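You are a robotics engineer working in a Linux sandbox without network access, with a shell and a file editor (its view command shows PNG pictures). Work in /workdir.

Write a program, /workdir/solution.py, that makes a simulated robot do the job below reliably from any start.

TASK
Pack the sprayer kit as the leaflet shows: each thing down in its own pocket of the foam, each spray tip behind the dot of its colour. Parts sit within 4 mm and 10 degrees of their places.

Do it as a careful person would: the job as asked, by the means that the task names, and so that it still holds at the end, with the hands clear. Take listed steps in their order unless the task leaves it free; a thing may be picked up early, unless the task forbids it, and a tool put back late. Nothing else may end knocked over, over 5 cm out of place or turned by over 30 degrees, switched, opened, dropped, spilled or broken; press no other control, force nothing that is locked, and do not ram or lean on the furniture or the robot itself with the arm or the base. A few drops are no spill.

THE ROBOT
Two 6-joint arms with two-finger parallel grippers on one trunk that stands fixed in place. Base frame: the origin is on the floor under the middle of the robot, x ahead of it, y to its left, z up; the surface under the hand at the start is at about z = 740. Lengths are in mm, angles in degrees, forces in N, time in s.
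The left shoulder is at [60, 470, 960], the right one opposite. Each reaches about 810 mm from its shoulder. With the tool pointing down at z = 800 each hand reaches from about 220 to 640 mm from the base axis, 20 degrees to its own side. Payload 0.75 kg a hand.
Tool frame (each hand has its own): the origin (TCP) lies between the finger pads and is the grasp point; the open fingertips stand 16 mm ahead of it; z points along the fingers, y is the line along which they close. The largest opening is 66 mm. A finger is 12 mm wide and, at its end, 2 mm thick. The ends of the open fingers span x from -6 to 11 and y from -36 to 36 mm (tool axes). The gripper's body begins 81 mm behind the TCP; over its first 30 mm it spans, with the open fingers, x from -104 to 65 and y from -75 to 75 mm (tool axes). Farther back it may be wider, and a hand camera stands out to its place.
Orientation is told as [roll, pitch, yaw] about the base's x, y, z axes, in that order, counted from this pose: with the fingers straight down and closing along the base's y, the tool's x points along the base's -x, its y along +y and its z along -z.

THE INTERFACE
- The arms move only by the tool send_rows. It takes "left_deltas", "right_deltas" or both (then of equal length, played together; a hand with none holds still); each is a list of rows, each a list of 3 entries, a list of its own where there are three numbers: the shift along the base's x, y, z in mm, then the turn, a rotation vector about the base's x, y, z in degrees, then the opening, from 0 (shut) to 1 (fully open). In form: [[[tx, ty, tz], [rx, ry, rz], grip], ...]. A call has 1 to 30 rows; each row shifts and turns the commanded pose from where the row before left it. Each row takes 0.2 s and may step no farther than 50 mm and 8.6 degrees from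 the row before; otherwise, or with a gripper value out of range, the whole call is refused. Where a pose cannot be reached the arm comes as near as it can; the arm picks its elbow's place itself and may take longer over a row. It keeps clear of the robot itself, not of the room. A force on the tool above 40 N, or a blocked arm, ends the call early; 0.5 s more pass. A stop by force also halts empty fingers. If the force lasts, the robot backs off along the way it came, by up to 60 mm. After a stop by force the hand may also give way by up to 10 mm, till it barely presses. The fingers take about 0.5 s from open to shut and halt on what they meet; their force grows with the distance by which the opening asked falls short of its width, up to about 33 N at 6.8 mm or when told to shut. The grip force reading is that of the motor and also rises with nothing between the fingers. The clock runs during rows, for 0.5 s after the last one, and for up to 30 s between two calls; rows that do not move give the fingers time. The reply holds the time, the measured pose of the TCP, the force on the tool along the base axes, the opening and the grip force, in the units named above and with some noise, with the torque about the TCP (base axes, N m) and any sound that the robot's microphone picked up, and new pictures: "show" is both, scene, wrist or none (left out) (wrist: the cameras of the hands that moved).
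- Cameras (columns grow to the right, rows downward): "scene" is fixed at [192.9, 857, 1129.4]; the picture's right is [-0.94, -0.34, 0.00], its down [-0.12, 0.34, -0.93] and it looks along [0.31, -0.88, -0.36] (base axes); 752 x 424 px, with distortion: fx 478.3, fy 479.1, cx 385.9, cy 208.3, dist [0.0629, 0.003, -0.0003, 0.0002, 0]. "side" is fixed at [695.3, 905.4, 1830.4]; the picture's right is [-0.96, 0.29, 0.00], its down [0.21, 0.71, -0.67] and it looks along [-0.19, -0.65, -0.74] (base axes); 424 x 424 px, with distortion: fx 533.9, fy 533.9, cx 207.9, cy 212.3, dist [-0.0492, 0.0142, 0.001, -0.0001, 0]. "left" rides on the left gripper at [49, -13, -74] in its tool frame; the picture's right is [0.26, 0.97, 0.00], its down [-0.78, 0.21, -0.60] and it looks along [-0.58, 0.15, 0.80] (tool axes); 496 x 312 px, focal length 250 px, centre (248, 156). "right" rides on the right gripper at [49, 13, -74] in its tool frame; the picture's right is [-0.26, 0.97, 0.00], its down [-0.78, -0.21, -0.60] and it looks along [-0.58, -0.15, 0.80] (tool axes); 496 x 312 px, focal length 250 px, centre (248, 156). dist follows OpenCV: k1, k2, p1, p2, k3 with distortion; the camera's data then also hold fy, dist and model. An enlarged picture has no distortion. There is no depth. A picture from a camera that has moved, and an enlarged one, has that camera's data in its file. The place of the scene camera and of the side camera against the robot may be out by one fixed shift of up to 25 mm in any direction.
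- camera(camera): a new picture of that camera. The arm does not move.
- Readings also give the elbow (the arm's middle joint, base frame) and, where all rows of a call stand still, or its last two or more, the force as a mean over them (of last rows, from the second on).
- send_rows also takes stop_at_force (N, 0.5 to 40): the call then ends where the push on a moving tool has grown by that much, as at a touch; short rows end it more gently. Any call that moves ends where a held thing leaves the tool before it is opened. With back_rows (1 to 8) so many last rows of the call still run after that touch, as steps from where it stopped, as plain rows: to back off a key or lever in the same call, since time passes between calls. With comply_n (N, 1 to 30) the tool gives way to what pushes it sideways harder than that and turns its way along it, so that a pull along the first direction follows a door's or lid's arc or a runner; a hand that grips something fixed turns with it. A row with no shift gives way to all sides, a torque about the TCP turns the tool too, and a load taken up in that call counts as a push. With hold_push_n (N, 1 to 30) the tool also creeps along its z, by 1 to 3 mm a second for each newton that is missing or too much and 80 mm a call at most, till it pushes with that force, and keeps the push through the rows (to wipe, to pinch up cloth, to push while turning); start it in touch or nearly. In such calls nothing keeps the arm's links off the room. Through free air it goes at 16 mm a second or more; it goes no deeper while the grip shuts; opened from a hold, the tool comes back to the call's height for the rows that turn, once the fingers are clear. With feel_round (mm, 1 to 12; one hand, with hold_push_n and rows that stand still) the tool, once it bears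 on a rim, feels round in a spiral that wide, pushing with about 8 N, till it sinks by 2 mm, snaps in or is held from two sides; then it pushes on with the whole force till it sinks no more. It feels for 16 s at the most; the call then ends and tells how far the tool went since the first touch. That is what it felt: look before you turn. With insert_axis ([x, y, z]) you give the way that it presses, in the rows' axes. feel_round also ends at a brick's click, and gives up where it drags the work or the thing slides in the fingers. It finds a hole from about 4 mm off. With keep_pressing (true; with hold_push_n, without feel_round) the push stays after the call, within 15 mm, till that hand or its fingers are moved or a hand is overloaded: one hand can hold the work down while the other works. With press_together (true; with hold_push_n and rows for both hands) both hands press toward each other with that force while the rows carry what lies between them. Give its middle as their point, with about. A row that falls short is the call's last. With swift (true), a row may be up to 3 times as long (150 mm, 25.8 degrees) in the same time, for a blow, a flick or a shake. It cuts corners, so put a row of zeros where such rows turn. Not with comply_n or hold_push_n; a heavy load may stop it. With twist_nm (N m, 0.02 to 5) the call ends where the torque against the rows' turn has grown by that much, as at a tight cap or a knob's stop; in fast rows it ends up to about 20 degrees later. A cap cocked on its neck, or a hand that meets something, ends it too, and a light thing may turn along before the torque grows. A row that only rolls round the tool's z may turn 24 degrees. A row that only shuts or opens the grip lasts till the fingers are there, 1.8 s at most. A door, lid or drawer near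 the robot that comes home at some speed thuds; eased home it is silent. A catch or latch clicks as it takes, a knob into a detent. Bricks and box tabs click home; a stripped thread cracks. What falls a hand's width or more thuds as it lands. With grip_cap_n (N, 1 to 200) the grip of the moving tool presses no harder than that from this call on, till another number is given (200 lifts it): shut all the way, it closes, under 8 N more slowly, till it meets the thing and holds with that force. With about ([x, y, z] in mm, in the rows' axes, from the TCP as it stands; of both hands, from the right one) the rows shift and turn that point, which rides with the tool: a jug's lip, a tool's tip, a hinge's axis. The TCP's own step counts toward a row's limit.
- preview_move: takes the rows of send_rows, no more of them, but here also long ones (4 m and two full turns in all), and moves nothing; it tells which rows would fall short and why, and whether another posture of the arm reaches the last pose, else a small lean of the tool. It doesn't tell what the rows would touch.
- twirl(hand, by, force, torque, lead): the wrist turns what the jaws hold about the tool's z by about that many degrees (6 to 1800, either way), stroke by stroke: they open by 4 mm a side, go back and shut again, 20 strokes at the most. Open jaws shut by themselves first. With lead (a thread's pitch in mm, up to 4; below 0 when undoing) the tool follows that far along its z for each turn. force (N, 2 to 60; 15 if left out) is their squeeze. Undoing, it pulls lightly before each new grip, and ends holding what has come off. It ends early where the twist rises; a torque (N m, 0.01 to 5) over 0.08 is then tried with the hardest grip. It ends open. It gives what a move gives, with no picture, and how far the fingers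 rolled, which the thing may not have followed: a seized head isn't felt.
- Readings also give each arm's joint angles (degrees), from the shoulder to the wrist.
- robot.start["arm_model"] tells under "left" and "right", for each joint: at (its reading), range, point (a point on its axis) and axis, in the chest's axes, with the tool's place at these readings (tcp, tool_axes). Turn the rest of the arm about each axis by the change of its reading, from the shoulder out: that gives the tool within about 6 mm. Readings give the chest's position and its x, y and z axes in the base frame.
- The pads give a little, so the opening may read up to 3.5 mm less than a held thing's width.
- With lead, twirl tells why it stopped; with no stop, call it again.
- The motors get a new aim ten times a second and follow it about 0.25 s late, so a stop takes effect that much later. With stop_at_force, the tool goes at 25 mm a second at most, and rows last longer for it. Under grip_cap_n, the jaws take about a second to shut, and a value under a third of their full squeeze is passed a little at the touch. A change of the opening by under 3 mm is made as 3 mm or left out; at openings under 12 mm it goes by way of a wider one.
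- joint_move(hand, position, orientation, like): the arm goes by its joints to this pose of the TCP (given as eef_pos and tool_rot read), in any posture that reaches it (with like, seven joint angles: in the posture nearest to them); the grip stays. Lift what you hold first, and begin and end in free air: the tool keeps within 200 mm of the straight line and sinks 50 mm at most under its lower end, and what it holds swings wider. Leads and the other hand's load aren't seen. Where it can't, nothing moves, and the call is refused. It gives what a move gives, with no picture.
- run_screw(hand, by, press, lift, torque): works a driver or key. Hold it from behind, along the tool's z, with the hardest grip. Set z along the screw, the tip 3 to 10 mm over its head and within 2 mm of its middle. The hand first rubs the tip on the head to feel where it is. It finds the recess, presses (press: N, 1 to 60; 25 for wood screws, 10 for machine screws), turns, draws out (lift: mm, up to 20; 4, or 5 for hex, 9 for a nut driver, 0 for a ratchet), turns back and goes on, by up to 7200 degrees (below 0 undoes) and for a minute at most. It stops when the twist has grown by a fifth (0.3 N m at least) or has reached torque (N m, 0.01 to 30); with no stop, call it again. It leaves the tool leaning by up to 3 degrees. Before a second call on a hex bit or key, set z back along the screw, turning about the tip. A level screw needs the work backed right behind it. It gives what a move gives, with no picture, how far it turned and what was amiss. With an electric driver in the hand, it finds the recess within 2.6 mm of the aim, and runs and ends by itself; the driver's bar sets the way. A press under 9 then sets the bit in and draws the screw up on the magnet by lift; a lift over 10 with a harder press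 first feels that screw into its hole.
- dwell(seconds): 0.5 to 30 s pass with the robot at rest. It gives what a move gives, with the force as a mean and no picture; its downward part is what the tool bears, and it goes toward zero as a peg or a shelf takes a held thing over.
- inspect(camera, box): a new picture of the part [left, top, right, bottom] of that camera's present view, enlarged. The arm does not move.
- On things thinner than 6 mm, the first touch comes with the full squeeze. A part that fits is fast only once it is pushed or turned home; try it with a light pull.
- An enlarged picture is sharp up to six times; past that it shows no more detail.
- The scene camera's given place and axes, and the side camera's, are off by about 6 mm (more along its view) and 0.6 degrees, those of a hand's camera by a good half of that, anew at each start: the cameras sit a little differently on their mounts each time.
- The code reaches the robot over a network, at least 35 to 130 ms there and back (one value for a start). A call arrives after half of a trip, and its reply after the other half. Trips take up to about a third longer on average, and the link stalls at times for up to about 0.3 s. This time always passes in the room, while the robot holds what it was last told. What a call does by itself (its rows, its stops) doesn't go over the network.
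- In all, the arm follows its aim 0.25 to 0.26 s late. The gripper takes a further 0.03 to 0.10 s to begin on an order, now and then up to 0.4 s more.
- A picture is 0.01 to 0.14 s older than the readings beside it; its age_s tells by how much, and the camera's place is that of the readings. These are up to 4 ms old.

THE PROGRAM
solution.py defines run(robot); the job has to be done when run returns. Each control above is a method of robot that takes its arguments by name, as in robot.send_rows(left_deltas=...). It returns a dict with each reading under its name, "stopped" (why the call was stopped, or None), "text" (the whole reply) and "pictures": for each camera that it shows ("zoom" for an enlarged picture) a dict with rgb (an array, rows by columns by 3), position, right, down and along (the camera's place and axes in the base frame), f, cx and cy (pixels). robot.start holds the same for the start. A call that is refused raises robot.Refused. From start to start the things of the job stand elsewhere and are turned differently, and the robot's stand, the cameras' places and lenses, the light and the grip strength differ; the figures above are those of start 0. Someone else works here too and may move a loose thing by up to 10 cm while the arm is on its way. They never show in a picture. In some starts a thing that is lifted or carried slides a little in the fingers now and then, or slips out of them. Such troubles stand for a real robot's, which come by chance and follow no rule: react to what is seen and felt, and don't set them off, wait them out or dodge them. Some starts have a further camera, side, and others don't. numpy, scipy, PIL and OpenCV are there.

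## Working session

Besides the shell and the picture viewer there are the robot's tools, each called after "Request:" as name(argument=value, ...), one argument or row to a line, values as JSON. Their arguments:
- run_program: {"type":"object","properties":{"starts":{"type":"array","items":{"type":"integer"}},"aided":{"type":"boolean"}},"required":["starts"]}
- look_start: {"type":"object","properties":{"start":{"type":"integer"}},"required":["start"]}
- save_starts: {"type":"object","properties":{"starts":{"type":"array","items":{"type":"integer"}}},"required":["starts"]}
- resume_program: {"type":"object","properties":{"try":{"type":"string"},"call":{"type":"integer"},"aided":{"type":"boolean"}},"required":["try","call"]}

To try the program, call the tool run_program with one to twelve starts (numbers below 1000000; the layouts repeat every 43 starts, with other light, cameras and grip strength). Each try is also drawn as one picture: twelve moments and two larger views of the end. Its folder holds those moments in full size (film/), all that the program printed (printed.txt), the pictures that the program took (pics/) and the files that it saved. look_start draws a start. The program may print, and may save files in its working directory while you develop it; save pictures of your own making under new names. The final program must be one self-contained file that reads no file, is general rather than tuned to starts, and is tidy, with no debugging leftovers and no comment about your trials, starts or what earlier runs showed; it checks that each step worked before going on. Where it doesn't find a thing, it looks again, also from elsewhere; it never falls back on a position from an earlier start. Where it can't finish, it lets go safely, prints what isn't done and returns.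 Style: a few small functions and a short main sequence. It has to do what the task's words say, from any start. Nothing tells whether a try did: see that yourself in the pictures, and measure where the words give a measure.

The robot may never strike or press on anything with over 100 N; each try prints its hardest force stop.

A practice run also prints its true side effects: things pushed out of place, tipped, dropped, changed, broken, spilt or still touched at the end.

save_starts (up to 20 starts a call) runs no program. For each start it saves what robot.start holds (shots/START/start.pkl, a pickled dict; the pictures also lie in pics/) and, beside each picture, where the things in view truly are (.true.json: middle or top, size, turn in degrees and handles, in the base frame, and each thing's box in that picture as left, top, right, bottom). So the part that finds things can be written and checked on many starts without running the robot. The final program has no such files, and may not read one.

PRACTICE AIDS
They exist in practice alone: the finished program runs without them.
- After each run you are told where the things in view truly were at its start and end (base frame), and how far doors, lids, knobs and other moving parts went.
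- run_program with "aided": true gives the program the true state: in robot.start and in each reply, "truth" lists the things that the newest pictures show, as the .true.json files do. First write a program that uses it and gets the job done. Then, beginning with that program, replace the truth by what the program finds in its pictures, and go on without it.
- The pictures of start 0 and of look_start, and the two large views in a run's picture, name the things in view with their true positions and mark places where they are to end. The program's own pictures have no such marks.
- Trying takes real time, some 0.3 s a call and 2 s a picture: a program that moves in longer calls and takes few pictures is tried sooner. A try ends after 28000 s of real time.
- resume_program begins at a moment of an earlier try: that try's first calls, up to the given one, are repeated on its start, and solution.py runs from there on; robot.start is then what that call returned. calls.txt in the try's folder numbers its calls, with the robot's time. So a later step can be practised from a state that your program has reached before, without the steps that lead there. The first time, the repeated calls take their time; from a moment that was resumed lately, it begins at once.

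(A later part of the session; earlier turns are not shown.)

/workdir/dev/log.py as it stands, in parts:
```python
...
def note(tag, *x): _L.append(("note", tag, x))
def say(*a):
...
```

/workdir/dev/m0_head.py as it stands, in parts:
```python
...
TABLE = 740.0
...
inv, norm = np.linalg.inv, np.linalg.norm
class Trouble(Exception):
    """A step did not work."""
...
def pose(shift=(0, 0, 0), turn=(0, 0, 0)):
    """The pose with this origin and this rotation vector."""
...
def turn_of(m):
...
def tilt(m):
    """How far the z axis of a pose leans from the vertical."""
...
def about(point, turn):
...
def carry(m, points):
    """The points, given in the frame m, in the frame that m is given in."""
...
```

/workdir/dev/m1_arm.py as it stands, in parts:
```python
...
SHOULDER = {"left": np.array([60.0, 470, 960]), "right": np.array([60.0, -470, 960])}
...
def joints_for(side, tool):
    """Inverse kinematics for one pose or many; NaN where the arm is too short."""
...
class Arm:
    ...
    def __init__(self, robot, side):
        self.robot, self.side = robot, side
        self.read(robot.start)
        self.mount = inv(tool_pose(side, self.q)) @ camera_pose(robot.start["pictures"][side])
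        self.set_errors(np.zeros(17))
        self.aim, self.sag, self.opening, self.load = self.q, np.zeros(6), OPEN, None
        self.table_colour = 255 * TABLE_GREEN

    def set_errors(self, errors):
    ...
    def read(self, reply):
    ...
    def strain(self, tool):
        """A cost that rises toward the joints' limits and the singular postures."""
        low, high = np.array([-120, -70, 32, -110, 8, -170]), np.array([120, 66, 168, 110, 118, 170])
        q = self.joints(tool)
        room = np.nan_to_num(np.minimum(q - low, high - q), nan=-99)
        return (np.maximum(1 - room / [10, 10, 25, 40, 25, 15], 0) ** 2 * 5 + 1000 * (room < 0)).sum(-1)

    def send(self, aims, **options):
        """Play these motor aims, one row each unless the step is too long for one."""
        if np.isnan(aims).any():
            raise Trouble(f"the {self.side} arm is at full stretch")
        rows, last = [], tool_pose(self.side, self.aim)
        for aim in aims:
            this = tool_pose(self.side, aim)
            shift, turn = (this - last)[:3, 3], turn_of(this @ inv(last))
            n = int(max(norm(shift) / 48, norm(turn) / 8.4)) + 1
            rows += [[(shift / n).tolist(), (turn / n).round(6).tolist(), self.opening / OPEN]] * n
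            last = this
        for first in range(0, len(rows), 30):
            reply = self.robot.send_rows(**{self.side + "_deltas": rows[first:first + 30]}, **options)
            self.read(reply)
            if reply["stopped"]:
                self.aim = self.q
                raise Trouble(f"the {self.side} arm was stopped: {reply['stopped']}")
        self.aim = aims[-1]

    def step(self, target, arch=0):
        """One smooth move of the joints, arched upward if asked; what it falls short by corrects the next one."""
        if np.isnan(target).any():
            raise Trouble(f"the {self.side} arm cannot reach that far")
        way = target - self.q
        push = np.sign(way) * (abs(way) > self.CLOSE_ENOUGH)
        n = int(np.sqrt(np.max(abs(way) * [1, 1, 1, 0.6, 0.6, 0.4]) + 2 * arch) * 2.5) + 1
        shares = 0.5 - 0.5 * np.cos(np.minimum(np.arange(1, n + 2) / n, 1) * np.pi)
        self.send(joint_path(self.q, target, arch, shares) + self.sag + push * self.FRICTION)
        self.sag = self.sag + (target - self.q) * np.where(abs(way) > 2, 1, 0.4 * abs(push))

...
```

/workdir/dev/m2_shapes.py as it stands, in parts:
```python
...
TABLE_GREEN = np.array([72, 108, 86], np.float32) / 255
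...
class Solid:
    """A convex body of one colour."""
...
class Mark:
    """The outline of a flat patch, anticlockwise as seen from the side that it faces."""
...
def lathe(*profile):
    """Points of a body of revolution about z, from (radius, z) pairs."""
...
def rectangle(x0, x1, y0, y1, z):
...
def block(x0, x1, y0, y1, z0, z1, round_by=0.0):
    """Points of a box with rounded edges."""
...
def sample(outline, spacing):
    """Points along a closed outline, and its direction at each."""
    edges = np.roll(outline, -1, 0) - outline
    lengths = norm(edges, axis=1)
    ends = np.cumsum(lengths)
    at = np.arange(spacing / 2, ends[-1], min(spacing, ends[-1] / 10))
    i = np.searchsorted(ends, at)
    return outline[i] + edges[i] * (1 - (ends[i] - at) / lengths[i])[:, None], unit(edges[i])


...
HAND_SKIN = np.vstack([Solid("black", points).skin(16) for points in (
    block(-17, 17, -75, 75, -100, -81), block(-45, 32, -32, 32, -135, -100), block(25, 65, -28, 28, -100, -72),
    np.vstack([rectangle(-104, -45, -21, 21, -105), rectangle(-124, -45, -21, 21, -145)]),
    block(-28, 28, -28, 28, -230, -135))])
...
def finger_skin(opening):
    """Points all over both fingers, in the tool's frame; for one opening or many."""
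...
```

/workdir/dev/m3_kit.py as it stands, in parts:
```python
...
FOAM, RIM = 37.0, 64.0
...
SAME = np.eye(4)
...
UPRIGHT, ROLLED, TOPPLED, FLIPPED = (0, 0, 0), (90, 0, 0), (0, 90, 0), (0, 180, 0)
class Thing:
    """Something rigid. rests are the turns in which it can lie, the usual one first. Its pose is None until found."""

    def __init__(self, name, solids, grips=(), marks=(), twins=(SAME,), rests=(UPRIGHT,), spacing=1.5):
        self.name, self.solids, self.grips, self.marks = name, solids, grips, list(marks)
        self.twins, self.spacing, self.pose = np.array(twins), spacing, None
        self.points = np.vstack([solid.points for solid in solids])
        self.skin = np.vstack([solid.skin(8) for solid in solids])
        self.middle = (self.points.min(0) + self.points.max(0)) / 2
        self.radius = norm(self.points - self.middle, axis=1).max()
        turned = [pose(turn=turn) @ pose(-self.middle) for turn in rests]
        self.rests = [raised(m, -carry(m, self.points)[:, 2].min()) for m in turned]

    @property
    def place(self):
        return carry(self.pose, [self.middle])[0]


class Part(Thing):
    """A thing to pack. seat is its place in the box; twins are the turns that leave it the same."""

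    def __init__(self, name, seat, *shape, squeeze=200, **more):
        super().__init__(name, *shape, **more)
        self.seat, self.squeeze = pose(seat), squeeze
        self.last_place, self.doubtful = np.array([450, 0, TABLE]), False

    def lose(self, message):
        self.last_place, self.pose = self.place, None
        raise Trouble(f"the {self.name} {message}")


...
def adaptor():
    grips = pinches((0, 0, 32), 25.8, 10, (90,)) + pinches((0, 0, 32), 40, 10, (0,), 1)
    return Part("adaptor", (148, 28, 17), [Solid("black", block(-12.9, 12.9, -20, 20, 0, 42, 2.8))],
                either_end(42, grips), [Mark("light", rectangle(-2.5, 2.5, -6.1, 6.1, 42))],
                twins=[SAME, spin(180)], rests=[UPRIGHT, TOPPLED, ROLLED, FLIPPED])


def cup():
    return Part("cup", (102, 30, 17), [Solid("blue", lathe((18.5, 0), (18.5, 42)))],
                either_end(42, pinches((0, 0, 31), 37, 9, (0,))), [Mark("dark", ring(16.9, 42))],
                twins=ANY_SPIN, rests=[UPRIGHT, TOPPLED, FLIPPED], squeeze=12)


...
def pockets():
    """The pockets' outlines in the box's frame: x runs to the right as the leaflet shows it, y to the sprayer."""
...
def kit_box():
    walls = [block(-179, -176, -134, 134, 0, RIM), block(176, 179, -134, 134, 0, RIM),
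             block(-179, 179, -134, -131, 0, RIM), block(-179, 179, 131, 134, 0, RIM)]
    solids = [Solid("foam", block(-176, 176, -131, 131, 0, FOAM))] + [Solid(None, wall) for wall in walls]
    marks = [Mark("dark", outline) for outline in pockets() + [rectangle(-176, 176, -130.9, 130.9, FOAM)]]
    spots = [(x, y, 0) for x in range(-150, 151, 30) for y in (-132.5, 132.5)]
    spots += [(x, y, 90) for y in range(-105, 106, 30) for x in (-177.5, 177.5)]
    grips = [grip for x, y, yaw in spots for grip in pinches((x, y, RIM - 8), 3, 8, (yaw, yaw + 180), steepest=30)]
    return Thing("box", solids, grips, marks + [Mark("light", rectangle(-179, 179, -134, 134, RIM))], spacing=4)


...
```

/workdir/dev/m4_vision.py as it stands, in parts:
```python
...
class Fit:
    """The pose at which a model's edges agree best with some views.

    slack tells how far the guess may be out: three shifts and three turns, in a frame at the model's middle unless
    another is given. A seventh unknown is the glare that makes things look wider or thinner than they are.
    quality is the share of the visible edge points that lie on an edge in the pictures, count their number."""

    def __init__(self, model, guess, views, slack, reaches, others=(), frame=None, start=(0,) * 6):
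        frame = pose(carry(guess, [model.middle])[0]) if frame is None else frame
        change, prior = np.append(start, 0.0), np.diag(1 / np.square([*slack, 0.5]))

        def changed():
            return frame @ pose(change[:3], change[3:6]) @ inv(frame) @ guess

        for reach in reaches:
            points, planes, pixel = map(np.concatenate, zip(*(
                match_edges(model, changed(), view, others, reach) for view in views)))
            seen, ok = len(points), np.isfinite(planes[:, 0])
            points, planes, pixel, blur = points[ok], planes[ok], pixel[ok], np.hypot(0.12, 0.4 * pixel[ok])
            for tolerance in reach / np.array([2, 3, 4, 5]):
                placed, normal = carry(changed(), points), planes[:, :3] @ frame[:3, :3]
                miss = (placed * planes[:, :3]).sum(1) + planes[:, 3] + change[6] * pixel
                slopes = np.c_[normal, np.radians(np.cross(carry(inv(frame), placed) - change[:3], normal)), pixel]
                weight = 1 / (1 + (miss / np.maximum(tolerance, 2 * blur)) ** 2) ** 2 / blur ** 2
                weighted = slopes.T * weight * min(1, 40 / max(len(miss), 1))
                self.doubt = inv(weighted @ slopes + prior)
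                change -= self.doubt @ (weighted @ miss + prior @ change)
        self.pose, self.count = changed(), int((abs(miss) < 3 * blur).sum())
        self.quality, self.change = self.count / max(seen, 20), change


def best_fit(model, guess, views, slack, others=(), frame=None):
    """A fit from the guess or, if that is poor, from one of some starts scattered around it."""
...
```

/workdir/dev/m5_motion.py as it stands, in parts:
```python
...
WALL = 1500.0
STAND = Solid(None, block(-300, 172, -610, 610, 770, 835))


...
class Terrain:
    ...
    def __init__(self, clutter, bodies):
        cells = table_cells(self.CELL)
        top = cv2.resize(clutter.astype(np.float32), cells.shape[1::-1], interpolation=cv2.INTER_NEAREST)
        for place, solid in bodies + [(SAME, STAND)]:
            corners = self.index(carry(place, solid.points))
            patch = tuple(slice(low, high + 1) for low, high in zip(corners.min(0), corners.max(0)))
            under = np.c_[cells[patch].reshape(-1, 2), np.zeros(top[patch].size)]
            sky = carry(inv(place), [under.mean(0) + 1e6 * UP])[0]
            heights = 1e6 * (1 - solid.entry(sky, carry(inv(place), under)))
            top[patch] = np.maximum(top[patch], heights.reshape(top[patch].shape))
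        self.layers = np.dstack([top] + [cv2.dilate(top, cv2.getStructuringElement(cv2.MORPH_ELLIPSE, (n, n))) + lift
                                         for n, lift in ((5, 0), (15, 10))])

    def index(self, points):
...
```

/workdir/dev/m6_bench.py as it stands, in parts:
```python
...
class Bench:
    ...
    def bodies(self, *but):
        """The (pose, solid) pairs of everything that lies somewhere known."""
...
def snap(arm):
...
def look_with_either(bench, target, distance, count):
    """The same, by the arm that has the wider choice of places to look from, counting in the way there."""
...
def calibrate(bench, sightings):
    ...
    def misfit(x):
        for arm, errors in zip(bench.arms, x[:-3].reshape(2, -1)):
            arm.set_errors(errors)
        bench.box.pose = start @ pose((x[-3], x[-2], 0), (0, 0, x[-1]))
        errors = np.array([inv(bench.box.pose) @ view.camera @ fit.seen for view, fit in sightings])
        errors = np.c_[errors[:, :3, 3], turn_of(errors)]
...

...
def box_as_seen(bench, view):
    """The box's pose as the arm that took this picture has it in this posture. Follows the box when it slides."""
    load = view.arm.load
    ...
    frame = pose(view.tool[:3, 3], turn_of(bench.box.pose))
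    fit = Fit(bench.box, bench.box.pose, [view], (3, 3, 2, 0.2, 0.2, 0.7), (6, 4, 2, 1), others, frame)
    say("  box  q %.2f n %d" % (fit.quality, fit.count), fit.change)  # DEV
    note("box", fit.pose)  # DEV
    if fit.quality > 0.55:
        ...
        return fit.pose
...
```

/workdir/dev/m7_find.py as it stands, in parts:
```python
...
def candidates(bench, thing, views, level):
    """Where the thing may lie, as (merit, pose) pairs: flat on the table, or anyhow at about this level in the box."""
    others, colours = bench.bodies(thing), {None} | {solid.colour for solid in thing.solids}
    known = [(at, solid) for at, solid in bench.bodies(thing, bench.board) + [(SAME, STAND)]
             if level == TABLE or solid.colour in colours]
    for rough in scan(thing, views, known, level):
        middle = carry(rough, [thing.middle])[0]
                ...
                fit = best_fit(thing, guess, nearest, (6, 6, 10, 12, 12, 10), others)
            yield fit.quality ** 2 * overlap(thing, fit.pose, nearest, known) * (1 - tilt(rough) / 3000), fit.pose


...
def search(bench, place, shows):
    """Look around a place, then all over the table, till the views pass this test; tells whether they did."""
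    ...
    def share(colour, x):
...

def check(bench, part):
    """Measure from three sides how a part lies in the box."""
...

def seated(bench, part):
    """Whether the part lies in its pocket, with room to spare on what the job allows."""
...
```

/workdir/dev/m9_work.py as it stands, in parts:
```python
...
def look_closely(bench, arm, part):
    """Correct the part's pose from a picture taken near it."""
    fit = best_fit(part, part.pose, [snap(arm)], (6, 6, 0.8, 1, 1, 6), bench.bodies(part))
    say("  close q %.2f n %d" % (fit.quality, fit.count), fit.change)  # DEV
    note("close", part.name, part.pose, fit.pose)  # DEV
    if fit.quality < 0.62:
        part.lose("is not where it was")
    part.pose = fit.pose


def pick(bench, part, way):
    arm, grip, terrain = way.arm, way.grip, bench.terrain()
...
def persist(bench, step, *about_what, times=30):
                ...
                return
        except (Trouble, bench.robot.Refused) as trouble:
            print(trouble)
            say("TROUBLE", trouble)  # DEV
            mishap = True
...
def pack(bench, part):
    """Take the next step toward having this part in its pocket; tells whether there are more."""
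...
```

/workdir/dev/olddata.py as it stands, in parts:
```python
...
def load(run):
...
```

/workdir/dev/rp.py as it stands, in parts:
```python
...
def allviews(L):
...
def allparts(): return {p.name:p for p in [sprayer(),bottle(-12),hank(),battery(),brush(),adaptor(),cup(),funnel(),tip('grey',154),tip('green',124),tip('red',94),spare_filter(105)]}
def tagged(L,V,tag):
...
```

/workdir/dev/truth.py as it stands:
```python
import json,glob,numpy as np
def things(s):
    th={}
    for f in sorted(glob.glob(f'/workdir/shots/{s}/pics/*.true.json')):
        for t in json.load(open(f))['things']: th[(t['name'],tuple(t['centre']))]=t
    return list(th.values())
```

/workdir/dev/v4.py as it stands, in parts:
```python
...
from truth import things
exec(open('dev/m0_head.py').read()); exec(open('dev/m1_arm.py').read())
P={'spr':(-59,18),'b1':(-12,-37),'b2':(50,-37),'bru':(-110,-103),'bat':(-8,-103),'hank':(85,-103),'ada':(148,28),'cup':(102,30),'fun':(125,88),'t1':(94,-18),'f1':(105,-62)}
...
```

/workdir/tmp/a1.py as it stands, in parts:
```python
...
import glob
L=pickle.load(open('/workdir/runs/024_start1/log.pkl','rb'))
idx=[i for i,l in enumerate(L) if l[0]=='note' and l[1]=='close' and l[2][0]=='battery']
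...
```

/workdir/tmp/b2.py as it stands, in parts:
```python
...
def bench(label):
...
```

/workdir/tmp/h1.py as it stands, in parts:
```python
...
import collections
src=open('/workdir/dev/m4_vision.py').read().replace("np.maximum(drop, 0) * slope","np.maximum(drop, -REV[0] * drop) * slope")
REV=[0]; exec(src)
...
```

```bash
cd /workdir && cat > tmp/a4.py <<'E'
exec(open('/workdir/dev/rp.py').read())
import re
for az,yaw,z,lean,rot,p0,radial,t in pickle.load(open('/workdir/runs/025_start1/probe.pkl','rb')):
    m=re.search(r'\(row (\d+): ([^;]*); short by ([\d.]+)',t)
    if not m: print(az,yaw,z,lean,t[:80]); continue
    k=int(m[1]); r=380-10*(k-2)+float(m[3])
    tool=pose(np.array([60,-470,z])+r*radial)@rot; q=joints_for('right',tool)
    pts=carry(tool,np.vstack([HAND_SKIN,finger_skin(66)])); d=norm(pts[:,:2]-[60,-470],axis=1); i=d.argmin()
    if az==0 or "body" in m[2]: print(az,yaw,z,lean,'row',k,'r %.0f'%r,m[2][-18:],'q',q.round(),'near %.0f z %.0f'%(d[i],pts[i,2]),'minx %.0f'%pts[pts[:,2]<850,0].min(initial=999))
E
python3 tmp/a4.py
```

```text
0 -160 755 0 row 18 r 224 t the robot's body q [  0.  13. 148.  -0.  19. 160.] near 103 z 900 minx 238
0 -160 840 0 row 24 r 165 t the robot's body q [  0. -18. 156.  -0.  42. 160.] near 47 z 985 minx 196
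0 -160 1000 0 every row is in reach
0 -160 755 30 row 14 r 272 t the robot's body q [-11.  18. 156. 143.  25.   7.] near 104 z 819 minx 156
0 -160 755 -30 row 26 r 144 t the robot's body q [  8.  21. 144.  -8.  44. 176.] near 102 z 898 minx 180
0 -120 755 0 row 22 r 191 t the robot's body q [  0.  10. 155.  -0.  15. 120.] near 120 z 855 minx 178
0 -120 840 0 row 24 r 167 t the robot's body q [  0. -17. 156.  -0.  42. 120.] near 96 z 940 minx 182
0 -120 1000 0 every row is in reach
0 -120 755 30 row 19 r 217 t the robot's body q [-27.  18. 155.  81.  30.  14.] near 121 z 833 minx 169
0 -120 755 -30 row 24 r 171 t the robot's body q [ 21.  21. 145. -28.  42. 167.] near 125 z 812 minx 179
0 -80 755 0 row 21 r 195 t the robot's body q [  0.  11. 154.  -0.  16.  80.] near 118 z 855 minx 178
0 -80 840 0 row 24 r 165 t the robot's body q [  0. -18. 156.  -0.  42.  80.] near 88 z 940 minx 179
0 -80 1000 0 every row is in reach
0 -80 755 30 row 22 r 187 t the robot's body q [-26.  20. 147.  40.  39.  17.] near 124 z 834 minx 178
0 -80 755 -30 row 21 r 202 t the robot's body q [ 28.  19. 150. -57.  34. 163.] near 124 z 850 minx 177
0 -40 755 0 row 23 r 178 t the robot's body q [  0.   9. 157.  -0.  14.  40.] near 112 z 855 minx 170
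0 -40 840 0 row 24 r 165 t the robot's body q [  0. -18. 156.  -0.  42.  40.] near 99 z 940 minx 186
0 -40 1000 0 every row is in reach
0 -40 755 30 row 25 r 156 t the robot's body q [-15.  21. 144.  17.  44.   9.] near 123 z 850 minx 180
0 -40 755 -30 row 19 r 216 t the robot's body q [  25.   18.  161. -114.   30.  178.] near 114 z 940 minx 177
0 0 755 0 row 23 r 180 t the robot's body q [  0.   9. 157.   0.  14.   0.] near 115 z 841 minx 175
0 0 840 0 row 27 r 137 t the robot's body q [  0. -24. 161.   0.  43.   0.] near 72 z 926 minx 182
0 0 1000 0 every row is in reach
0 0 755 30 row 28 r 125 t the robot's body q [  0.  20. 147.   0.  43.   0.] near 105 z 850 minx 165
0 0 755 -30 row 19 r 216 t the robot's body q [  0.  18. 168. 180.  37. 180.] near 77 z 940 minx 170
0 40 755 0 row 23 r 178 t the robot's body q [  0.   9. 157.   0.  14. -40.] near 112 z 855 minx 170
0 40 840 0 row 25 r 160 t the robot's body q [  0. -19. 157.   0.  42. -40.] near 94 z 940 minx 181
0 40 1000 0 every row is in reach
0 40 755 30 row 25 r 156 t the robot's body q [ 15.  21. 144. -17.  44.  -9.] near 123 z 850 minx 180
0 40 755 -30 row 19 r 216 s at the shoulder) q [ -25.   18.  161.  114.   30. -178.] near 114 z 940 minx 177
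0 80 755 0 row 21 r 194 t the robot's body q [  0.  11. 154.   0.  15. -80.] near 117 z 855 minx 177
0 80 840 0 row 24 r 169 t the robot's body q [  0. -17. 155.   0.  41. -80.] near 92 z 940 minx 183
0 80 1000 0 every row is in reach
0 80 755 30 row 22 r 187 t the robot's body q [ 26.  20. 147. -40.  39. -17.] near 124 z 834 minx 178
0 80 755 -30 row 21 r 202 t the robot's body q [ -28.   19.  150.   57.   34. -163.] near 124 z 850 minx 177
0 120 755 0 row 22 r 192 t the robot's body q [   0.   10.  154.    0.   15. -120.] near 121 z 855 minx 179
0 120 840 0 row 24 r 169 t the robot's body q [   0.  -17.  155.    0.   41. -120.] near 98 z 940 minx 184
0 120 1000 0 every row is in reach
0 120 755 30 row 19 r 217 t the robot's body q [ 27.  18. 155. -81.  30. -14.] near 121 z 833 minx 169
0 120 755 -30 row 24 r 172 t the robot's body q [ -21.   21.  145.   28.   42. -167.] near 126 z 812 minx 180
0 160 755 0 row 19 r 221 t the robot's body q [   0.   13.  149.    0.   19. -160.] near 100 z 900 minx 235
0 160 840 0 row 24 r 168 t the robot's body q [   0.  -17.  156.    0.   41. -160.] near 50 z 985 minx 199
0 160 1000 0 every row is in reach
0 160 755 30 row 14 r 272 t the robot's body q [  11.   18.  156. -143.   25.   -7.] near 104 z 819 minx 156
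0 160 755 -30 row 26 r 144 t the robot's body q [  -8.   21.  144.    8.   44. -176.] near 102 z 898 minx 180
40 -160 755 0 row 16 r 251 t the robot's body q [ 40.  16. 142.  -0.  22. 160.] near 129 z 900 minx 179
40 -160 840 0 row 21 r 203 t the robot's body q [ 40. -10. 149.  -0.  41. 160.] near 82 z 985 minx 170
40 -160 755 30 row 13 r 282 t the robot's body q [ 30.  19. 154. 141.  24.   9.] near 114 z 819 minx 168
40 -160 755 -30 row 18 r 225 t the robot's body q [ 46.  27. 127.  -8.  55. 173.] near 183 z 898 minx 180
40 -120 755 0 row 15 r 256 t the robot's body q [ 40.  16. 141.  -0.  23. 120.] near 184 z 855 minx 179
40 -120 840 0 row 20 r 207 t the robot's body q [ 40.  -9. 148.  -0.  41. 120.] near 135 z 940 minx 173
40 -120 755 30 row 16 r 246 t the robot's body q [ 16.  20. 149.  77.  31.  22.] near 150 z 833 minx 179
40 -120 755 -30 row 14 r 264 t the robot's body q [ 55.  28. 126. -27.  52. 157.] near 217 z 812 minx 177
40 -80 755 0 row 18 r 233 t the robot's body q [ 40.  14. 146.  -0.  20.  80.] near 156 z 855 minx 171
40 -80 840 0 row 21 r 198 t the robot's body q [ 40. -11. 150.  -0.  41.  80.] near 121 z 940 minx 172
40 -80 755 30 row 20 r 206 t the robot's body q [ 16.  21. 143.  40.  40.  20.] near 142 z 834 minx 182
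40 -80 755 -30 row 13 r 280 t the robot's body q [ 61.  24. 136. -52.  39. 147.] near 201 z 829 minx 175
40 -40 755 0 row 17 r 236 t the robot's body q [ 40.  14. 145.  -0.  20.  40.] near 169 z 855 minx 176
40 -40 840 0 row 24 r 170 t the robot's body q [ 40. -17. 155.  -0.  41.  40.] near 104 z 940 minx 176
40 -40 755 30 row 24 r 164 t the robot's body q [ 25.  22. 142.  17.  45.   9.] near 131 z 850 minx 165
40 -40 755 -30 row 13 r 281 t the robot's body q [  57.   20.  149. -103.   26.  158.] near 171 z 940 minx 169
40 0 755 0 row 18 r 233 t the robot's body q [ 40.  14. 146.  -0.  20.   0.] near 168 z 841 minx 171
40 0 840 0 row 21 r 198 t the robot's body q [ 40. -11. 150.  -0.  41.   0.] near 133 z 926 minx 172
40 0 755 30 row 20 r 206 t the robot's body q [ 40.  26. 130.   0.  54.   0.] near 186 z 850 minx 182
40 40 755 0 row 15 r 254 t the robot's body q [ 40.  16. 142.   0.  22. -40.] near 187 z 855 minx 178
40 40 840 0 row 20 r 207 t the robot's body q [ 40.  -9. 148.   0.  41. -40.] near 141 z 940 minx 173
40 40 755 30 row 16 r 243 t the robot's body q [ 51.  28. 126. -17.  54. -15.] near 210 z 850 minx 177
40 40 755 -30 row 14 r 265 t the robot's body q [  21.   19.  152.  106.   26. -163.] near 156 z 940 minx 178
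40 80 755 0 row 16 r 251 t the robot's body q [ 40.  16. 142.   0.  22. -80.] near 174 z 855 minx 179
40 80 840 0 row 21 r 203 t the robot's body q [ 40. -10. 149.   0.  41. -80.] near 126 z 940 minx 170
40 80 755 30 row 13 r 281 t the robot's body q [ 58.  27. 129. -37.  46. -30.] near 215 z 834 minx 167
40 80 755 -30 row 18 r 226 t the robot's body q [  15.   21.  146.   56.   36. -158.] near 148 z 835 minx 181
40 120 755 0 row 19 r 214 t the robot's body q [  40.   12.  150.    0.   18. -120.] near 142 z 836 minx 178
40 120 840 0 row 23 r 179 t the robot's body q [  40.  -15.  154.    0.   41. -120.] near 108 z 921 minx 168
40 120 755 30 row 5 r 355 t the robot's body q [ 56.  27. 128. -62.  33. -48.] near 258 z 833 minx 156
40 120 755 -30 row 23 r 180 t the robot's body q [  19.   22.  143.   28.   43. -166.] near 134 z 812 minx 174
-30 -120 755 0 row 21 r 198 t the robot's body q [-30.  11. 153.  -0.  16. 120.] near 127 z 855 minx 179
-30 -120 840 0 row 23 r 178 t the robot's body q [-30. -15. 154.  -0.  41. 120.] near 107 z 940 minx 180
-30 -120 755 30 row 16 r 248 t the robot's body q [-54.  20. 149.  77.  31.  22.] near 152 z 833 minx 108
-30 -120 755 -30 row 24 r 170 t the robot's body q [ -9.  21. 145. -28.  42. 167.] near 124 z 812 minx 178
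-30 -80 755 0 row 18 r 225 t the robot's body q [-30.  13. 148.  -0.  19.  80.] near 148 z 855 minx 179
-30 -80 840 0 row 23 r 182 t the robot's body q [-30. -14. 153.  -0.  41.  80.] near 105 z 940 minx 171
-30 -80 755 30 row 17 r 235 t the robot's body q [-51.  23. 138.  39.  43.  24.] near 170 z 834 minx 171
-30 -80 755 -30 row 20 r 210 t the robot's body q [ -3.  20. 149. -57.  35. 161.] near 132 z 850 minx 180
-30 -40 755 0 row 18 r 224 t the robot's body q [-30.  13. 148.  -0.  19.  40.] near 158 z 855 minx 178
-30 -40 840 0 row 22 r 184 t the robot's body q [-30. -14. 153.  -0.  41.  40.] near 118 z 940 minx 173
-30 -40 755 30 row 21 r 201 t the robot's body q [-43.  24. 135.  17.  49.  12.] near 168 z 850 minx 172
-30 -40 755 -30 row 17 r 241 t the robot's body q [  -9.   18.  157. -110.   28.  170.] near 135 z 940 minx 176
-30 0 755 0 row 21 r 196 t the robot's body q [-30.  11. 154.   0.  16.  -0.] near 131 z 841 minx 159
-30 0 840 0 row 24 r 169 t the robot's body q [-30. -17. 155.   0.  41.  -0.] near 104 z 926 minx 172
-30 0 755 30 row 24 r 170 t the robot's body q [-30.  23. 138.   0.  49.   0.] near 150 z 850 minx 176
-30 40 755 0 row 20 r 209 t the robot's body q [-30.  12. 151.   0.  17. -40.] near 143 z 855 minx 172
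-30 40 840 0 row 24 r 166 t the robot's body q [-30. -18. 156.   0.  42. -40.] near 100 z 940 minx 182
-30 40 755 30 row 25 r 154 t the robot's body q [-14.  21. 144. -17.  44.  -9.] near 121 z 850 minx 169
-30 40 755 -30 row 16 r 251 t the robot's body q [ -50.   18.  155.  109.   27. -167.] near 143 z 940 minx 168
-30 80 755 0 row 19 r 214 t the robot's body q [-30.  12. 150.   0.  18. -80.] near 137 z 855 minx 177
-30 80 840 0 row 23 r 179 t the robot's body q [-30. -15. 154.   0.  41. -80.] near 102 z 940 minx 172
-30 80 755 30 row 22 r 189 t the robot's body q [ -5.  20. 147. -40.  39. -17.] near 126 z 834 minx 180
-30 80 755 -30 row 16 r 251 t the robot's body q [ -53.   22.  141.   54.   37. -153.] near 172 z 845 minx 178
-30 120 755 0 row 18 r 224 t the robot's body q [ -30.   13.  148.    0.   19. -120.] near 152 z 855 minx 179
-30 120 840 0 row 23 r 183 t the robot's body q [ -30.  -14.  153.    0.   41. -120.] near 112 z 940 minx 175
-30 120 755 30 row 18 r 224 t the robot's body q [ -4.  19. 153. -80.  30. -16.] near 128 z 833 minx 179
-30 120 755 -30 row 19 r 223 t the robot's body q [ -48.   25.  135.   27.   47. -161.] near 176 z 812 minx 178
-30 160 755 0 row 18 r 227 t the robot's body q [ -30.   13.  147.    0.   19. -160.] near 106 z 900 minx 188
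-30 160 840 0 row 23 r 175 t the robot's body q [ -30.  -16.  154.    0.   41. -160.] near 56 z 985 minx 169
-30 160 755 30 row 14 r 272 t the robot's body q [ -19.   18.  156. -143.   25.   -7.] near 104 z 819 minx 164
-30 160 755 -30 row 22 r 188 t the robot's body q [ -37.   24.  135.    8.   50. -174.] near 146 z 898 minx 180
```

```bash
cd /workdir && python3 - <<'E'
import pickle
L=pickle.load(open('/workdir/runs/024_start1/log.pkl','rb'))
print([k for k in L[330][2]]); print(L[330][2]['text'])
def sub(f,a,b,n=1):
    s=open(f).read(); assert s.count(a)>=1,(f,a); assert n==0 or s.count(a)==n,(f,a,s.count(a)); open(f,'w').write(s.replace(a,b))
# arm
f='dev/m1_arm.py'
sub(f,'''        self.table_colour = 255 * TABLE_GREEN
''','''        self.table_colour, self.snags = 255 * TABLE_GREEN, []
''')
sub(f,'''        """A cost that rises toward the joints' limits and the singular postures."""''','''        """A cost that rises toward the joints' limits, the singular postures, and those in which the arm got stuck."""''')
sub(f,'''        return (np.maximum(1 - room''','''        snagged = sum(25 * (abs(q - snag).max(-1) < 12) for snag in self.snags)
        return snagged + (np.maximum(1 - room''')
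sub(f,'''            if reply["stopped"]:
                self.aim = self.q
                raise Trouble(f"the {self.side} arm was stopped: {reply['stopped']}")
''','''            if reply["stopped"] or "out of reach" in reply["text"]:
                self.aim = self.q if reply["stopped"] else self.q + self.sag
                self.snags.append(self.q)
                raise Trouble(f"the {self.side} arm was stopped: {reply['stopped'] or 'it cannot get there'}")
''')
sub(f,'''self.sag = self.sag + (target - self.q) * np.where(abs(way) > 2, 1, 0.4 * abs(push))''','''self.sag = np.clip(self.sag + (target - self.q) * np.where(abs(way) > 2, 1, 0.4 * abs(push)), -5, 5)''')
# kit
f='dev/m3_kit.py'
sub(f,'''    """A thing to pack. seat is its place in the box; twins are the turns that leave it the same."""

    def __init__(self, name, seat, *shape, squeeze=200, **more):
        super().__init__(name, *shape, **more)
        self.seat, self.squeeze = pose(seat), squeeze
''','''    """A thing to pack. seat is its place in the box; lookalikes are turns that only a close look can tell."""

    def __init__(self, name, seat, *shape, squeeze=200, lookalikes=(), **more):
        super().__init__(name, *shape, **more)
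        self.seat, self.squeeze = pose(seat), squeeze
        self.lookalikes = [about(self.middle, turn) for turn in lookalikes]
''')
sub(f,'''    """Something rigid. rests are the turns in which it can lie, the usual one first. Its pose is None until found."""''','''    """Something rigid. Its pose is None until it is found.

    twins are the turns that leave it the same; rests are those in which it can lie, the usual one first."""''')
sub(f,"rests=[UPRIGHT, TOPPLED, ROLLED, FLIPPED])","rests=[UPRIGHT, TOPPLED, ROLLED], lookalikes=[ROLLED, FLIPPED, (-90, 0, 0)])")
sub(f,"rests=[UPRIGHT, TOPPLED, FLIPPED],","rests=[UPRIGHT, TOPPLED], lookalikes=[FLIPPED],",2)
sub(f,'[Solid(None, wall) for wall in walls]','[Solid("light", wall) for wall in walls]')
sub(f,'''    marks = [Mark("dark", outline) for outline in pockets() + [rectangle(-176, 176, -130.9, 130.9, FOAM)]]
''','''    outlines = pockets() + [rectangle(-176, 176, -130.9, 130.9, height) for height in (FOAM, RIM)]
''')
sub(f,'''marks + [Mark("light", rectangle(-179, 179, -134, 134, RIM))], spacing=4)''','''[Mark("dark", outline) for outline in outlines], spacing=4)''')
f='dev/m2_shapes.py'
sub(f,'''    lengths = norm(edges, axis=1)
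    ends = np.cumsum(lengths)
    at = np.arange(spacing / 2, ends[-1], min(spacing, ends[-1] / 10))
''','''    lengths = norm(edges, axis=1) + 1e-9
    ends = np.cumsum(lengths)
    count = max(int(ends[-1] / spacing), 10)
    at = (np.arange(count) + 0.5) * ends[-1] / count
''')
f='dev/m5_motion.py'
sub(f,'''STAND = Solid(None, block(-300, 172, -610, 610, 770, 835))
''','''ROBOT = [(SAME, Solid(None, block(-300, 175, -610, 610, 770, 838)))] + [
    (pose(shoulder), Solid(None, lathe((radius, -125), (radius, top))))
    for shoulder in SHOULDER.values() for radius, top in ((100, -15), (60, 60))]
''')
sub(f,"bodies + [(SAME, STAND)]","bodies + ROBOT")
sub('dev/m6_bench.py',"[(SAME, STAND)]","ROBOT")
f='dev/m7_find.py'
sub(f,'''    others, colours = bench.bodies(thing), {None} | {solid.colour for solid in thing.solids}
    known = [(at, solid) for at, solid in bench.bodies(thing, bench.board) + [(SAME, STAND)]
             if level == TABLE or solid.colour in colours]
''','''    others, colours = bench.bodies(thing), {"light"} | {solid.colour for solid in thing.solids}
    known = ROBOT + [body for body in bench.bodies(thing, bench.board) if level == TABLE or body[1].colour in colours]
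''')
sub(f,"(1 - tilt(rough) / 3000)","(1 - tilt(rough) / 600)")
a=open(f).read(); i=a.index('def check(bench, part):'); j=a.index('def seated(')
a=a[:i]+'''def refit(bench, part, views, slack):
    """The best fit near the part's pose, or that of a lookalike if clearly more of its edges are there."""
    others = bench.bodies(part)
    fit = best_fit(part, part.pose, views, slack, others)
    rivals = [Fit(part, fit.pose @ turn, views, slack, (4, 2, 1, 1), others) for turn in part.lookalikes]
    if rivals: say("  rivals", [2 * f.count - f.seen for f in [fit] + rivals])  # DEV
    return max([fit] + rivals, key=lambda rival: 2 * rival.count - rival.seen + 15 * (rival is fit))


def check(bench, part):
    """Measure from several sides how a part lies in the box; look again before believing that it lies wrong."""
    in_box = inv(bench.box.pose) @ part.pose
    for distance, count in ((130, 3), (170, 5)):
        part.pose = bench.box.pose @ in_box
        views = look_with_either(bench, part.place, distance + part.radius, count)
        for view, box in [(view, box_as_seen(bench, view)) for view in views]:
            view.offset = bench.box.pose @ inv(box)
        fit = refit(bench, part, views, (3, 3, 5, 8, 8, 3))
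        say("  check", part.name, "q %.2f n %d" % (fit.quality, fit.count), fit.change)  # DEV
        note("check", part.name, part.pose, fit.pose, [view.offset for view in views], [p.pose for p in bench.parts], bench.box.pose)  # DEV
        part.pose = fit.pose
        if fit.quality > 0.6 and seated(bench, part):
            break
    if fit.quality < 0.55:
        part.lose("is not where it was put")
    part.doubtful = False


'''+a[j:]
open(f,'w').write(a)
f='dev/m4_vision.py'
sub(f,'''    quality is the share of the visible edge points that lie on an edge in the pictures, count their number."""''','''    seen counts the edge points in sight, count those that lie on an edge in the pictures; quality is their share."""''')
sub(f,"seen, ok = len(points), np.isfinite","self.seen, ok = len(points), np.isfinite")
sub(f,"max(seen, 20)","max(self.seen, 20)")
f='dev/m6_bench.py'
sub(f,"fit.seen","fit.from_camera",0)
sub(f,"(3, 3, 2, 0.2, 0.2, 0.7)","(3, 3, 1.2, 0.2, 0.2, 0.7)")
sub(f,'note("box", fit.pose)','note("box", fit.pose, bench.box.pose, [p.pose for p in bench.parts], load and (load.name, load.held))')
f='dev/m9_work.py'
sub(f,'''    fit = best_fit(part, part.pose, [snap(arm)], (6, 6, 0.8, 1, 1, 6), bench.bodies(part))
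''','''    fit = refit(bench, part, [snap(arm)], (6, 6, 0.8, 1, 1, 6))
''')
sub(f,'''        part.lose("is not where it was")
    part.pose = fit.pose
''','''        part.lose("is not where it was")
    turn, part.pose = norm(turn_of(inv(part.pose) @ fit.pose)), fit.pose
    if turn > 45:
        raise Trouble(f"the {part.name} lies another way round")
''')
sub(f,"except (Trouble, bench.robot.Refused) as trouble","except (Trouble, bench.robot.Refused, ValueError) as trouble")
sub(f,'''            say("TROUBLE", trouble)  # DEV''','''            say("TROUBLE", trouble, _tb.format_exc() if isinstance(trouble, ValueError) else "")  # DEV''')
E
grep -n STAND dev/m*.py; ./build.sh dev/log.py; cat > tmp/a5.py <<'E'
exec(open('/workdir/dev/rp.py').read())
import glob
for f in sorted(glob.glob('/workdir/runs/024_start[41]*/log.pkl')):
    L=pickle.load(open(f,'rb')); S=[]
    for n,k,r in L[1:]:
        if n=='send_rows' and 'out of reach' in r['text']: S.append([l for l in r['text'].split('\n') if 'out of reach' in l][0][60:])
    print(f,len(S),S[:3])
E
python3 tmp/a5.py
```

```text
['stopped', 'text', 'time_s', 'left_eef_pos', 'left_tool_rot', 'left_ft_force', 'left_torque', 'left_width', 'left_grasp_force', 'left_joint angles', 'left_elbow', 'right_eef_pos', 'right_tool_rot', 'right_ft_force', 'right_torque', 'right_width', 'right_grasp_force', 'right_joint angles', 'right_elbow', 'right hand out of reach, approached as far as the arm can', "right joints allow a turn about the tool's z of", 'chest position', 'chest axes', 'truth', 'pictures']
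time_s: 531.4
left_eef_pos: [281.1, 420.1, 1098.3]
left_tool_rot: [-0.9, -2.6, 1.9]
left_ft_force: [4.0, -1.0, 1.0]
left_torque: [-0.06, -0.09, 0.04]
left_width: 66.0
left_grasp_force: 0.0
left_joint angles: [12.5, -26.3, 0.0, 108.2, 0.3, 95.5, 14.3]
left_elbow: [-18.2, 486.9, 1255.2]
right_eef_pos: [269.2, -519.3, 820.2]
right_tool_rot: [13.0, 6.0, 174.3]
right_ft_force: [3.1, -0.3, 7.4]
right_torque: [-0.13, 0.4, -0.14]
right_width: 66.0
right_grasp_force: 0.0
right_joint angles: [-0.7, -5.8, 0.0, 152.6, -26.8, 31.1, -151.6]
right_elbow: [88.9, -470.0, 1264.0]
right hand out of reach, approached as far as the arm can: row 6 (row 6: the arm would meet the robot's body; short by 9.0 mm and 0.0 degrees)
right joints allow a turn about the tool's z of: [0.0, -20.0]
chest position: [-0.2, 0.0, 960.1]
chest axes: [[1.0, 0.0, 0.0], [0.0, 1.0, 0.0], [0.0, 0.0, 1.0]]
/workdir/runs/024_start1/log.pkl 113 ["ow 6 (row 6: the arm would meet the robot's body; short by 9.0 mm and 0.0 degrees)", "ow 2 (row 2: the arm would meet the robot's body; short by 4.0 mm and 0.0 degrees)", "ow 2 (row 2: the arm would meet the robot's body; short by 5.0 mm and 0.0 degrees)"]
/workdir/runs/024_start15/log.pkl 0 []
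/workdir/runs/024_start4/log.pkl 0 []
```

```bash
cd /workdir && cat > tmp/a6.py <<'E'
exec(open('/workdir/dev/rp.py').read())
for run in sys.argv[1:]:
    L=pickle.load(open(f'/workdir/runs/{run}/log.pkl','rb'))
    b,V=allviews(L); P=allparts()
    for v,n in tagged(L,V,'close'):
        p=P[n[0]]
        if not p.lookalikes: continue
        fit=Fit(p,n[2],[v],(6,6,.8,1,1,6),(2,1,1))
        R=[Fit(p, fit.pose @ turn, [v], (6,6,.8,1,1,6), (4, 2, 1, 1)) for turn in p.lookalikes]
        print(n[0],round(tilt(n[2])),[(2*f.count-f.seen,round(f.quality,2)) for f in [fit]+R])
E
python3 tmp/a6.py 024_start4 024_start15; python3 tmp/p2.py 1 3 8
```

```text
adaptor 0 [(102, 0.98), (48, 0.78), (82, 0.99), (48, 0.78)]
adaptor 2 [(156, 1.0), (60, 0.84), (130, 0.99), (60, 0.84)]
cup 180 [(98, 0.89), (194, 1.0)]
cup 180 [(117, 1.0), (187, 1.0)]
cup 89 [(133, 0.83), (121, 0.95)]
cup 89 [(145, 0.86), (125, 0.97)]
grey tip 0 [(144, 1.0), (103, 1.0)]
grey tip 0 [(144, 1.0), (103, 1.0)]
green tip 2 [(136, 0.97), (56, 1.0)]
green tip 2 [(144, 1.0), (101, 0.99)]
red tip 0 [(144, 1.0), (103, 1.0)]
red tip 0 [(144, 1.0), (103, 1.0)]
adaptor 2 [(154, 1.0), (92, 0.85), (132, 1.0), (92, 0.85)]
adaptor 1 [(156, 1.0), (48, 0.77), (132, 0.99), (48, 0.77)]
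adaptor 1 [(44, 0.71), (18, 0.6), (20, 0.62), (18, 0.6)]
adaptor 2 [(50, 0.74), (24, 0.64), (22, 0.63), (24, 0.64)]
cup 179 [(133, 1.0), (201, 1.0)]
cup 179 [(129, 0.98), (197, 0.99)]
cup 89 [(137, 0.84), (133, 1.0)]
cup 89 [(131, 0.82), (129, 0.98)]
grey tip 1 [(145, 0.98), (59, 0.77)]
grey tip 1 [(151, 1.0), (61, 0.77)]
grey tip 1 [(108, 0.88), (89, 0.93)]
grey tip 1 [(136, 0.97), (103, 1.0)]
green tip 1 [(151, 1.0), (66, 0.79)]
green tip 1 [(147, 0.99), (52, 0.73)]
green tip 4 [(94, 0.83), (69, 0.83)]
green tip 5 [(104, 0.86), (65, 0.82)]
red tip 1 [(147, 0.99), (69, 0.81)]
red tip 1 [(151, 1.0), (46, 0.71)]
red tip 0 [(144, 1.0), (103, 1.0)]
red tip 0 [(144, 1.0), (103, 1.0)]
red tip 1 [(144, 1.0), (103, 1.0)]
red tip 0 [(144, 1.0), (103, 1.0)]
1 batte:r52/28  cpu 6
3 bottl:l0/0 @0,0 r3/30  filte:r51/42  cpu 7
8 brush:l1/15 @59,0 r3/25  tip:r0/0 @37,0 l3/25  filte:r175/48 @59,0 l3/25  cpu 18
```

Request:
run_program(
  starts=[1,8,16,12],
  aided=true,
)

```text
start 1: the program ran to its end; ended at 1466 s after 824 calls; force stops 0; side effects: none; picture: runs/026_start1/film.png
truly, at the start (base frame, mm): kit box middle [423.0, 24.0, 772.0], turned -90.0 degrees; cordless sprayer middle [453.0, 343.0, 764.0], turned -91.0 degrees; refill bottle middle [416.0, 294.0, 762.0], turned -77.0 degrees; refill bottle middle [293.0, 261.0, 762.0], turned -90.0 degrees; cleaning brush middle [404.0, 517.0, 748.0], turned 60.0 degrees; spare battery middle [242.0, -516.0, 749.0], turned -5.0 degrees; banded cable hank middle [296.0, 361.0, 749.0], turned -115.0 degrees; small funnel middle [515.0, -236.0, 762.0], turned 162.0 degrees; dosing cup middle [543.0, -333.0, 761.0], turned -27.0 degrees; charging adaptor middle [477.0, -466.0, 761.0],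 turned 52.0 degrees; spray tip middle [416.0, -277.0, 755.0], turned -83.0 degrees; spray tip middle [442.0, -227.0, 755.0], turned 86.0 degrees; spray tip middle [399.0, -231.0, 755.0], turned -63.0 degrees; spare filter middle [251.0, -335.0, 764.0], turned -69.0 degrees; spare filter middle [443.0, -340.0, 756.0], turned -77.0 degrees; kitting board middle [265.0, -297.0, 746.0], turned -96.0 degrees
truly, at the end (base frame, mm): kit box middle [416.0, 25.0, 772.0], turned -89.0 degrees; cordless sprayer middle [438.0, 76.0, 777.0], turned -90.0 degrees; refill bottle middle [388.0, 37.0, 777.0], turned -89.0 degrees; refill bottle middle [387.0, -25.0, 777.0], turned -89.0 degrees; cleaning brush middle [311.0, 134.0, 778.0], turned -89.0 degrees; spare battery middle [312.0, 31.0, 777.0], turned 91.0 degrees; banded cable hank middle [314.0, -61.0, 778.0], turned 91.0 degrees; small funnel middle [505.0, -100.0, 780.0], turned -178.0 degrees; dosing cup middle [448.0, -76.0, 778.0], turned 102.0 degrees; charging adaptor middle [446.0, -123.0, 778.0], turned -89.0 degrees; spray tip middle [400.0, -70.0, 780.0], turned 44.0 degrees; spray tip middle [400.0, -99.0, 780.0], turned 92.0 degrees; spray tip middle [400.0, -128.0, 780.0], turned -44.0 degrees; spare filter middle [356.0, -120.0, 780.0], turned -95.0 degrees; spare filter middle [355.0, -82.0, 780.0], turned 88.0 degrees; kitting board middle [265.0, -297.0, 746.0], turned -96.0 degrees
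Done: each part was seen to lie in its pocket.
cpu 124 s, 825 calls

start 8: the program ran to its end; ended at 2087 s after 1256 calls; force stops 0; side effects: none; picture: runs/026_start8/film.png
truly, at the start (base frame, mm): kit box middle [389.0, 19.0, 772.0], turned 82.0 degrees; cordless sprayer middle [468.0, 355.0, 764.0], turned -90.0 degrees; refill bottle middle [414.0, 287.0, 762.0], turned -75.0 degrees; refill bottle middle [287.0, 280.0, 762.0], turned -92.0 degrees; cleaning brush middle [268.0, 492.0, 748.0], turned -62.0 degrees; spare battery middle [239.0, -523.0, 749.0], turned -170.0 degrees; banded cable hank middle [305.0, 387.0, 749.0], turned -86.0 degrees; small funnel middle [487.0, -493.0, 762.0], turned 12.0 degrees; dosing cup middle [539.0, -274.0, 761.0], turned -112.0 degrees; charging adaptor middle [375.0, -443.0, 761.0], turned 127.0 degrees; spray tip middle [400.0, -280.0, 755.0], turned -108.0 degrees; spray tip middle [522.0, -398.0, 755.0], turned -76.0 degrees; spray tip middle [421.0, -213.0, 755.0], turned -77.0 degrees; spare filter middle [310.0, -501.0, 756.0], turned 61.0 degrees; spare filter middle [202.0, -225.0, 749.0], turned -91.0 degrees; kitting board middle [278.0, -310.0, 746.0], turned -90.0 degrees
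truly, at the end (base frame, mm): kit box middle [395.0, 20.0, 772.0], turned 82.0 degrees; cordless sprayer middle [365.0, -27.0, 777.0], turned 83.0 degrees; refill bottle middle [420.0, 5.0, 777.0], turned 82.0 degrees; refill bottle middle [430.0, 65.0, 777.0], turned 82.0 degrees; cleaning brush middle [481.0, -104.0, 778.0], turned 82.0 degrees; spare battery middle [496.0, -3.0, 777.0], turned -98.0 degrees; banded cable hank middle [507.0, 91.0, 778.0], turned -98.0 degrees; small funnel middle [324.0, 157.0, 780.0], turned 128.0 degrees; dosing cup middle [379.0, 125.0, 778.0], turned -24.0 degrees; charging adaptor middle [388.0, 169.0, 778.0], turned -98.0 degrees; spray tip middle [425.0, 110.0, 780.0], turned -124.0 degrees; spray tip middle [429.0, 140.0, 780.0], turned 38.0 degrees; spray tip middle [433.0, 171.0, 780.0], turned -23.0 degrees; spare filter middle [470.0, 115.0, 780.0], turned -141.0 degrees; spare filter middle [475.0, 155.0, 780.0], turned -160.0 degrees; kitting board middle [278.0, -310.0, 746.0], turned -90.0 degrees
Done: each part was seen to lie in its pocket.
cpu 132 s, 1257 calls

start 16: the program ran to its end; ended at 3228 s after 1455 calls; force stops 0; side effects: none; picture: runs/026_start16/film.png
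truly, at the start (base frame, mm): kit box middle [619.0, -82.0, 772.0], turned -87.0 degrees; cordless sprayer middle [661.0, 301.0, 764.0], turned -103.0 degrees; refill bottle middle [616.0, 245.0, 762.0], turned -117.0 degrees; refill bottle middle [418.0, 65.0, 762.0], turned -169.0 degrees; cleaning brush middle [443.0, 195.0, 748.0], turned -117.0 degrees; spare battery middle [507.0, -368.0, 757.0], turned 101.0 degrees; banded cable hank middle [510.0, 232.0, 749.0], turned 99.0 degrees; small funnel middle [576.0, -421.0, 762.0], turned -86.0 degrees; dosing cup middle [588.0, -531.0, 761.0], turned -135.0 degrees; charging adaptor middle [672.0, -469.0, 761.0], turned 93.0 degrees; spray tip middle [587.0, -366.0, 755.0], turned -1.0 degrees; spray tip middle [641.0, -517.0, 755.0], turned -88.0 degrees; spray tip middle [589.0, -299.0, 755.0], turned 62.0 degrees; spare filter middle [691.0, -366.0, 756.0], turned 40.0 degrees; spare filter middle [411.0, -457.0, 756.0], turned -8.0 degrees; kitting board middle [478.0, -410.0, 746.0], turned -90.0 degrees
truly, at the end (base frame, mm): kit box middle [606.0, -82.0, 772.0], turned -85.0 degrees; cordless sprayer middle [623.0, -29.0, 777.0], turned -85.0 degrees; refill bottle middle [584.0, -134.0, 777.0], turned -85.0 degrees; refill bottle middle [578.0, -71.0, 777.0], turned -85.0 degrees; cleaning brush middle [495.0, 20.0, 778.0], turned -85.0 degrees; spare battery middle [504.0, -81.0, 777.0], turned 95.0 degrees; banded cable hank middle [512.0, -174.0, 778.0], turned -85.0 degrees; small funnel middle [706.0, -198.0, 780.0], turned 3.0 degrees; dosing cup middle [645.0, -180.0, 778.0], turned -173.0 degrees; charging adaptor middle [647.0, -227.0, 778.0], turned 97.0 degrees; spray tip middle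 [596.0, -177.0, 780.0], turned 105.0 degrees; spray tip middle [598.0, -207.0, 780.0], turned -134.0 degrees; spray tip middle [602.0, -238.0, 780.0], turned 64.0 degrees; spare filter middle [553.0, -191.0, 780.0], turned 23.0 degrees; spare filter middle [556.0, -232.0, 780.0], turned -172.0 degrees; kitting board middle [478.0, -410.0, 746.0], turned -90.0 degrees
Done: each part was seen to lie in its pocket.
cpu 817 s, 1456 calls

start 12: the program ran to its end; ended at 1665 s after 1009 calls; force stops 0; side effects: none; picture: runs/026_start12/film.png
truly, at the start (base frame, mm): kit box middle [406.0, -39.0, 772.0], turned -97.0 degrees; cordless sprayer middle [528.0, 315.0, 764.0], turned -82.0 degrees; refill bottle middle [478.0, 212.0, 762.0], turned -95.0 degrees; refill bottle middle [333.0, 483.0, 762.0], turned -106.0 degrees; cleaning brush middle [311.0, 286.0, 748.0], turned -175.0 degrees; spare battery middle [424.0, -357.0, 749.0], turned 126.0 degrees; banded cable hank middle [324.0, 365.0, 749.0], turned -67.0 degrees; small funnel middle [612.0, -302.0, 762.0], turned -3.0 degrees; dosing cup middle [527.0, -380.0, 761.0], turned -20.0 degrees; charging adaptor middle [600.0, -441.0, 761.0], turned 107.0 degrees; spray tip middle [479.0, -300.0, 755.0], turned -3.0 degrees; spray tip middle [476.0, -392.0, 755.0], turned 3.0 degrees; spray tip middle [557.0, -264.0, 755.0], turned -179.0 degrees; spare filter middle [325.0, -425.0, 764.0], turned 98.0 degrees; spare filter middle [339.0, -317.0, 764.0], turned 65.0 degrees; kitting board middle [327.0, -366.0, 746.0], turned -91.0 degrees
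truly, at the end (base frame, mm): kit box middle [400.0, -35.0, 772.0], turned -96.0 degrees; cordless sprayer middle [430.0, 11.0, 777.0], turned -96.0 degrees; refill bottle middle [373.0, -18.0, 777.0], turned -96.0 degrees; refill bottle middle [368.0, -80.0, 777.0], turned -96.0 degrees; cleaning brush middle [309.0, 86.0, 778.0], turned -97.0 degrees; spare battery middle [299.0, -15.0, 777.0], turned 84.0 degrees; banded cable hank middle [289.0, -108.0, 778.0], turned 84.0 degrees; small funnel middle [473.0, -169.0, 780.0], turned 90.0 degrees; dosing cup middle [418.0, -139.0, 778.0], turned 114.0 degrees; charging adaptor middle [411.0, -184.0, 778.0], turned -96.0 degrees; spray tip middle [372.0, -127.0, 780.0], turned -54.0 degrees; spray tip middle [369.0, -156.0, 780.0], turned 46.0 degrees; spray tip middle [366.0, -186.0, 780.0], turned 160.0 degrees; spare filter middle [328.0, -132.0, 780.0], turned 48.0 degrees; spare filter middle [323.0, -173.0, 780.0], turned 110.0 degrees; kitting board middle [327.0, -366.0, 746.0], turned -91.0 degrees
Done: each part was seen to lie in its pocket.
cpu 129 s, 1010 calls
```

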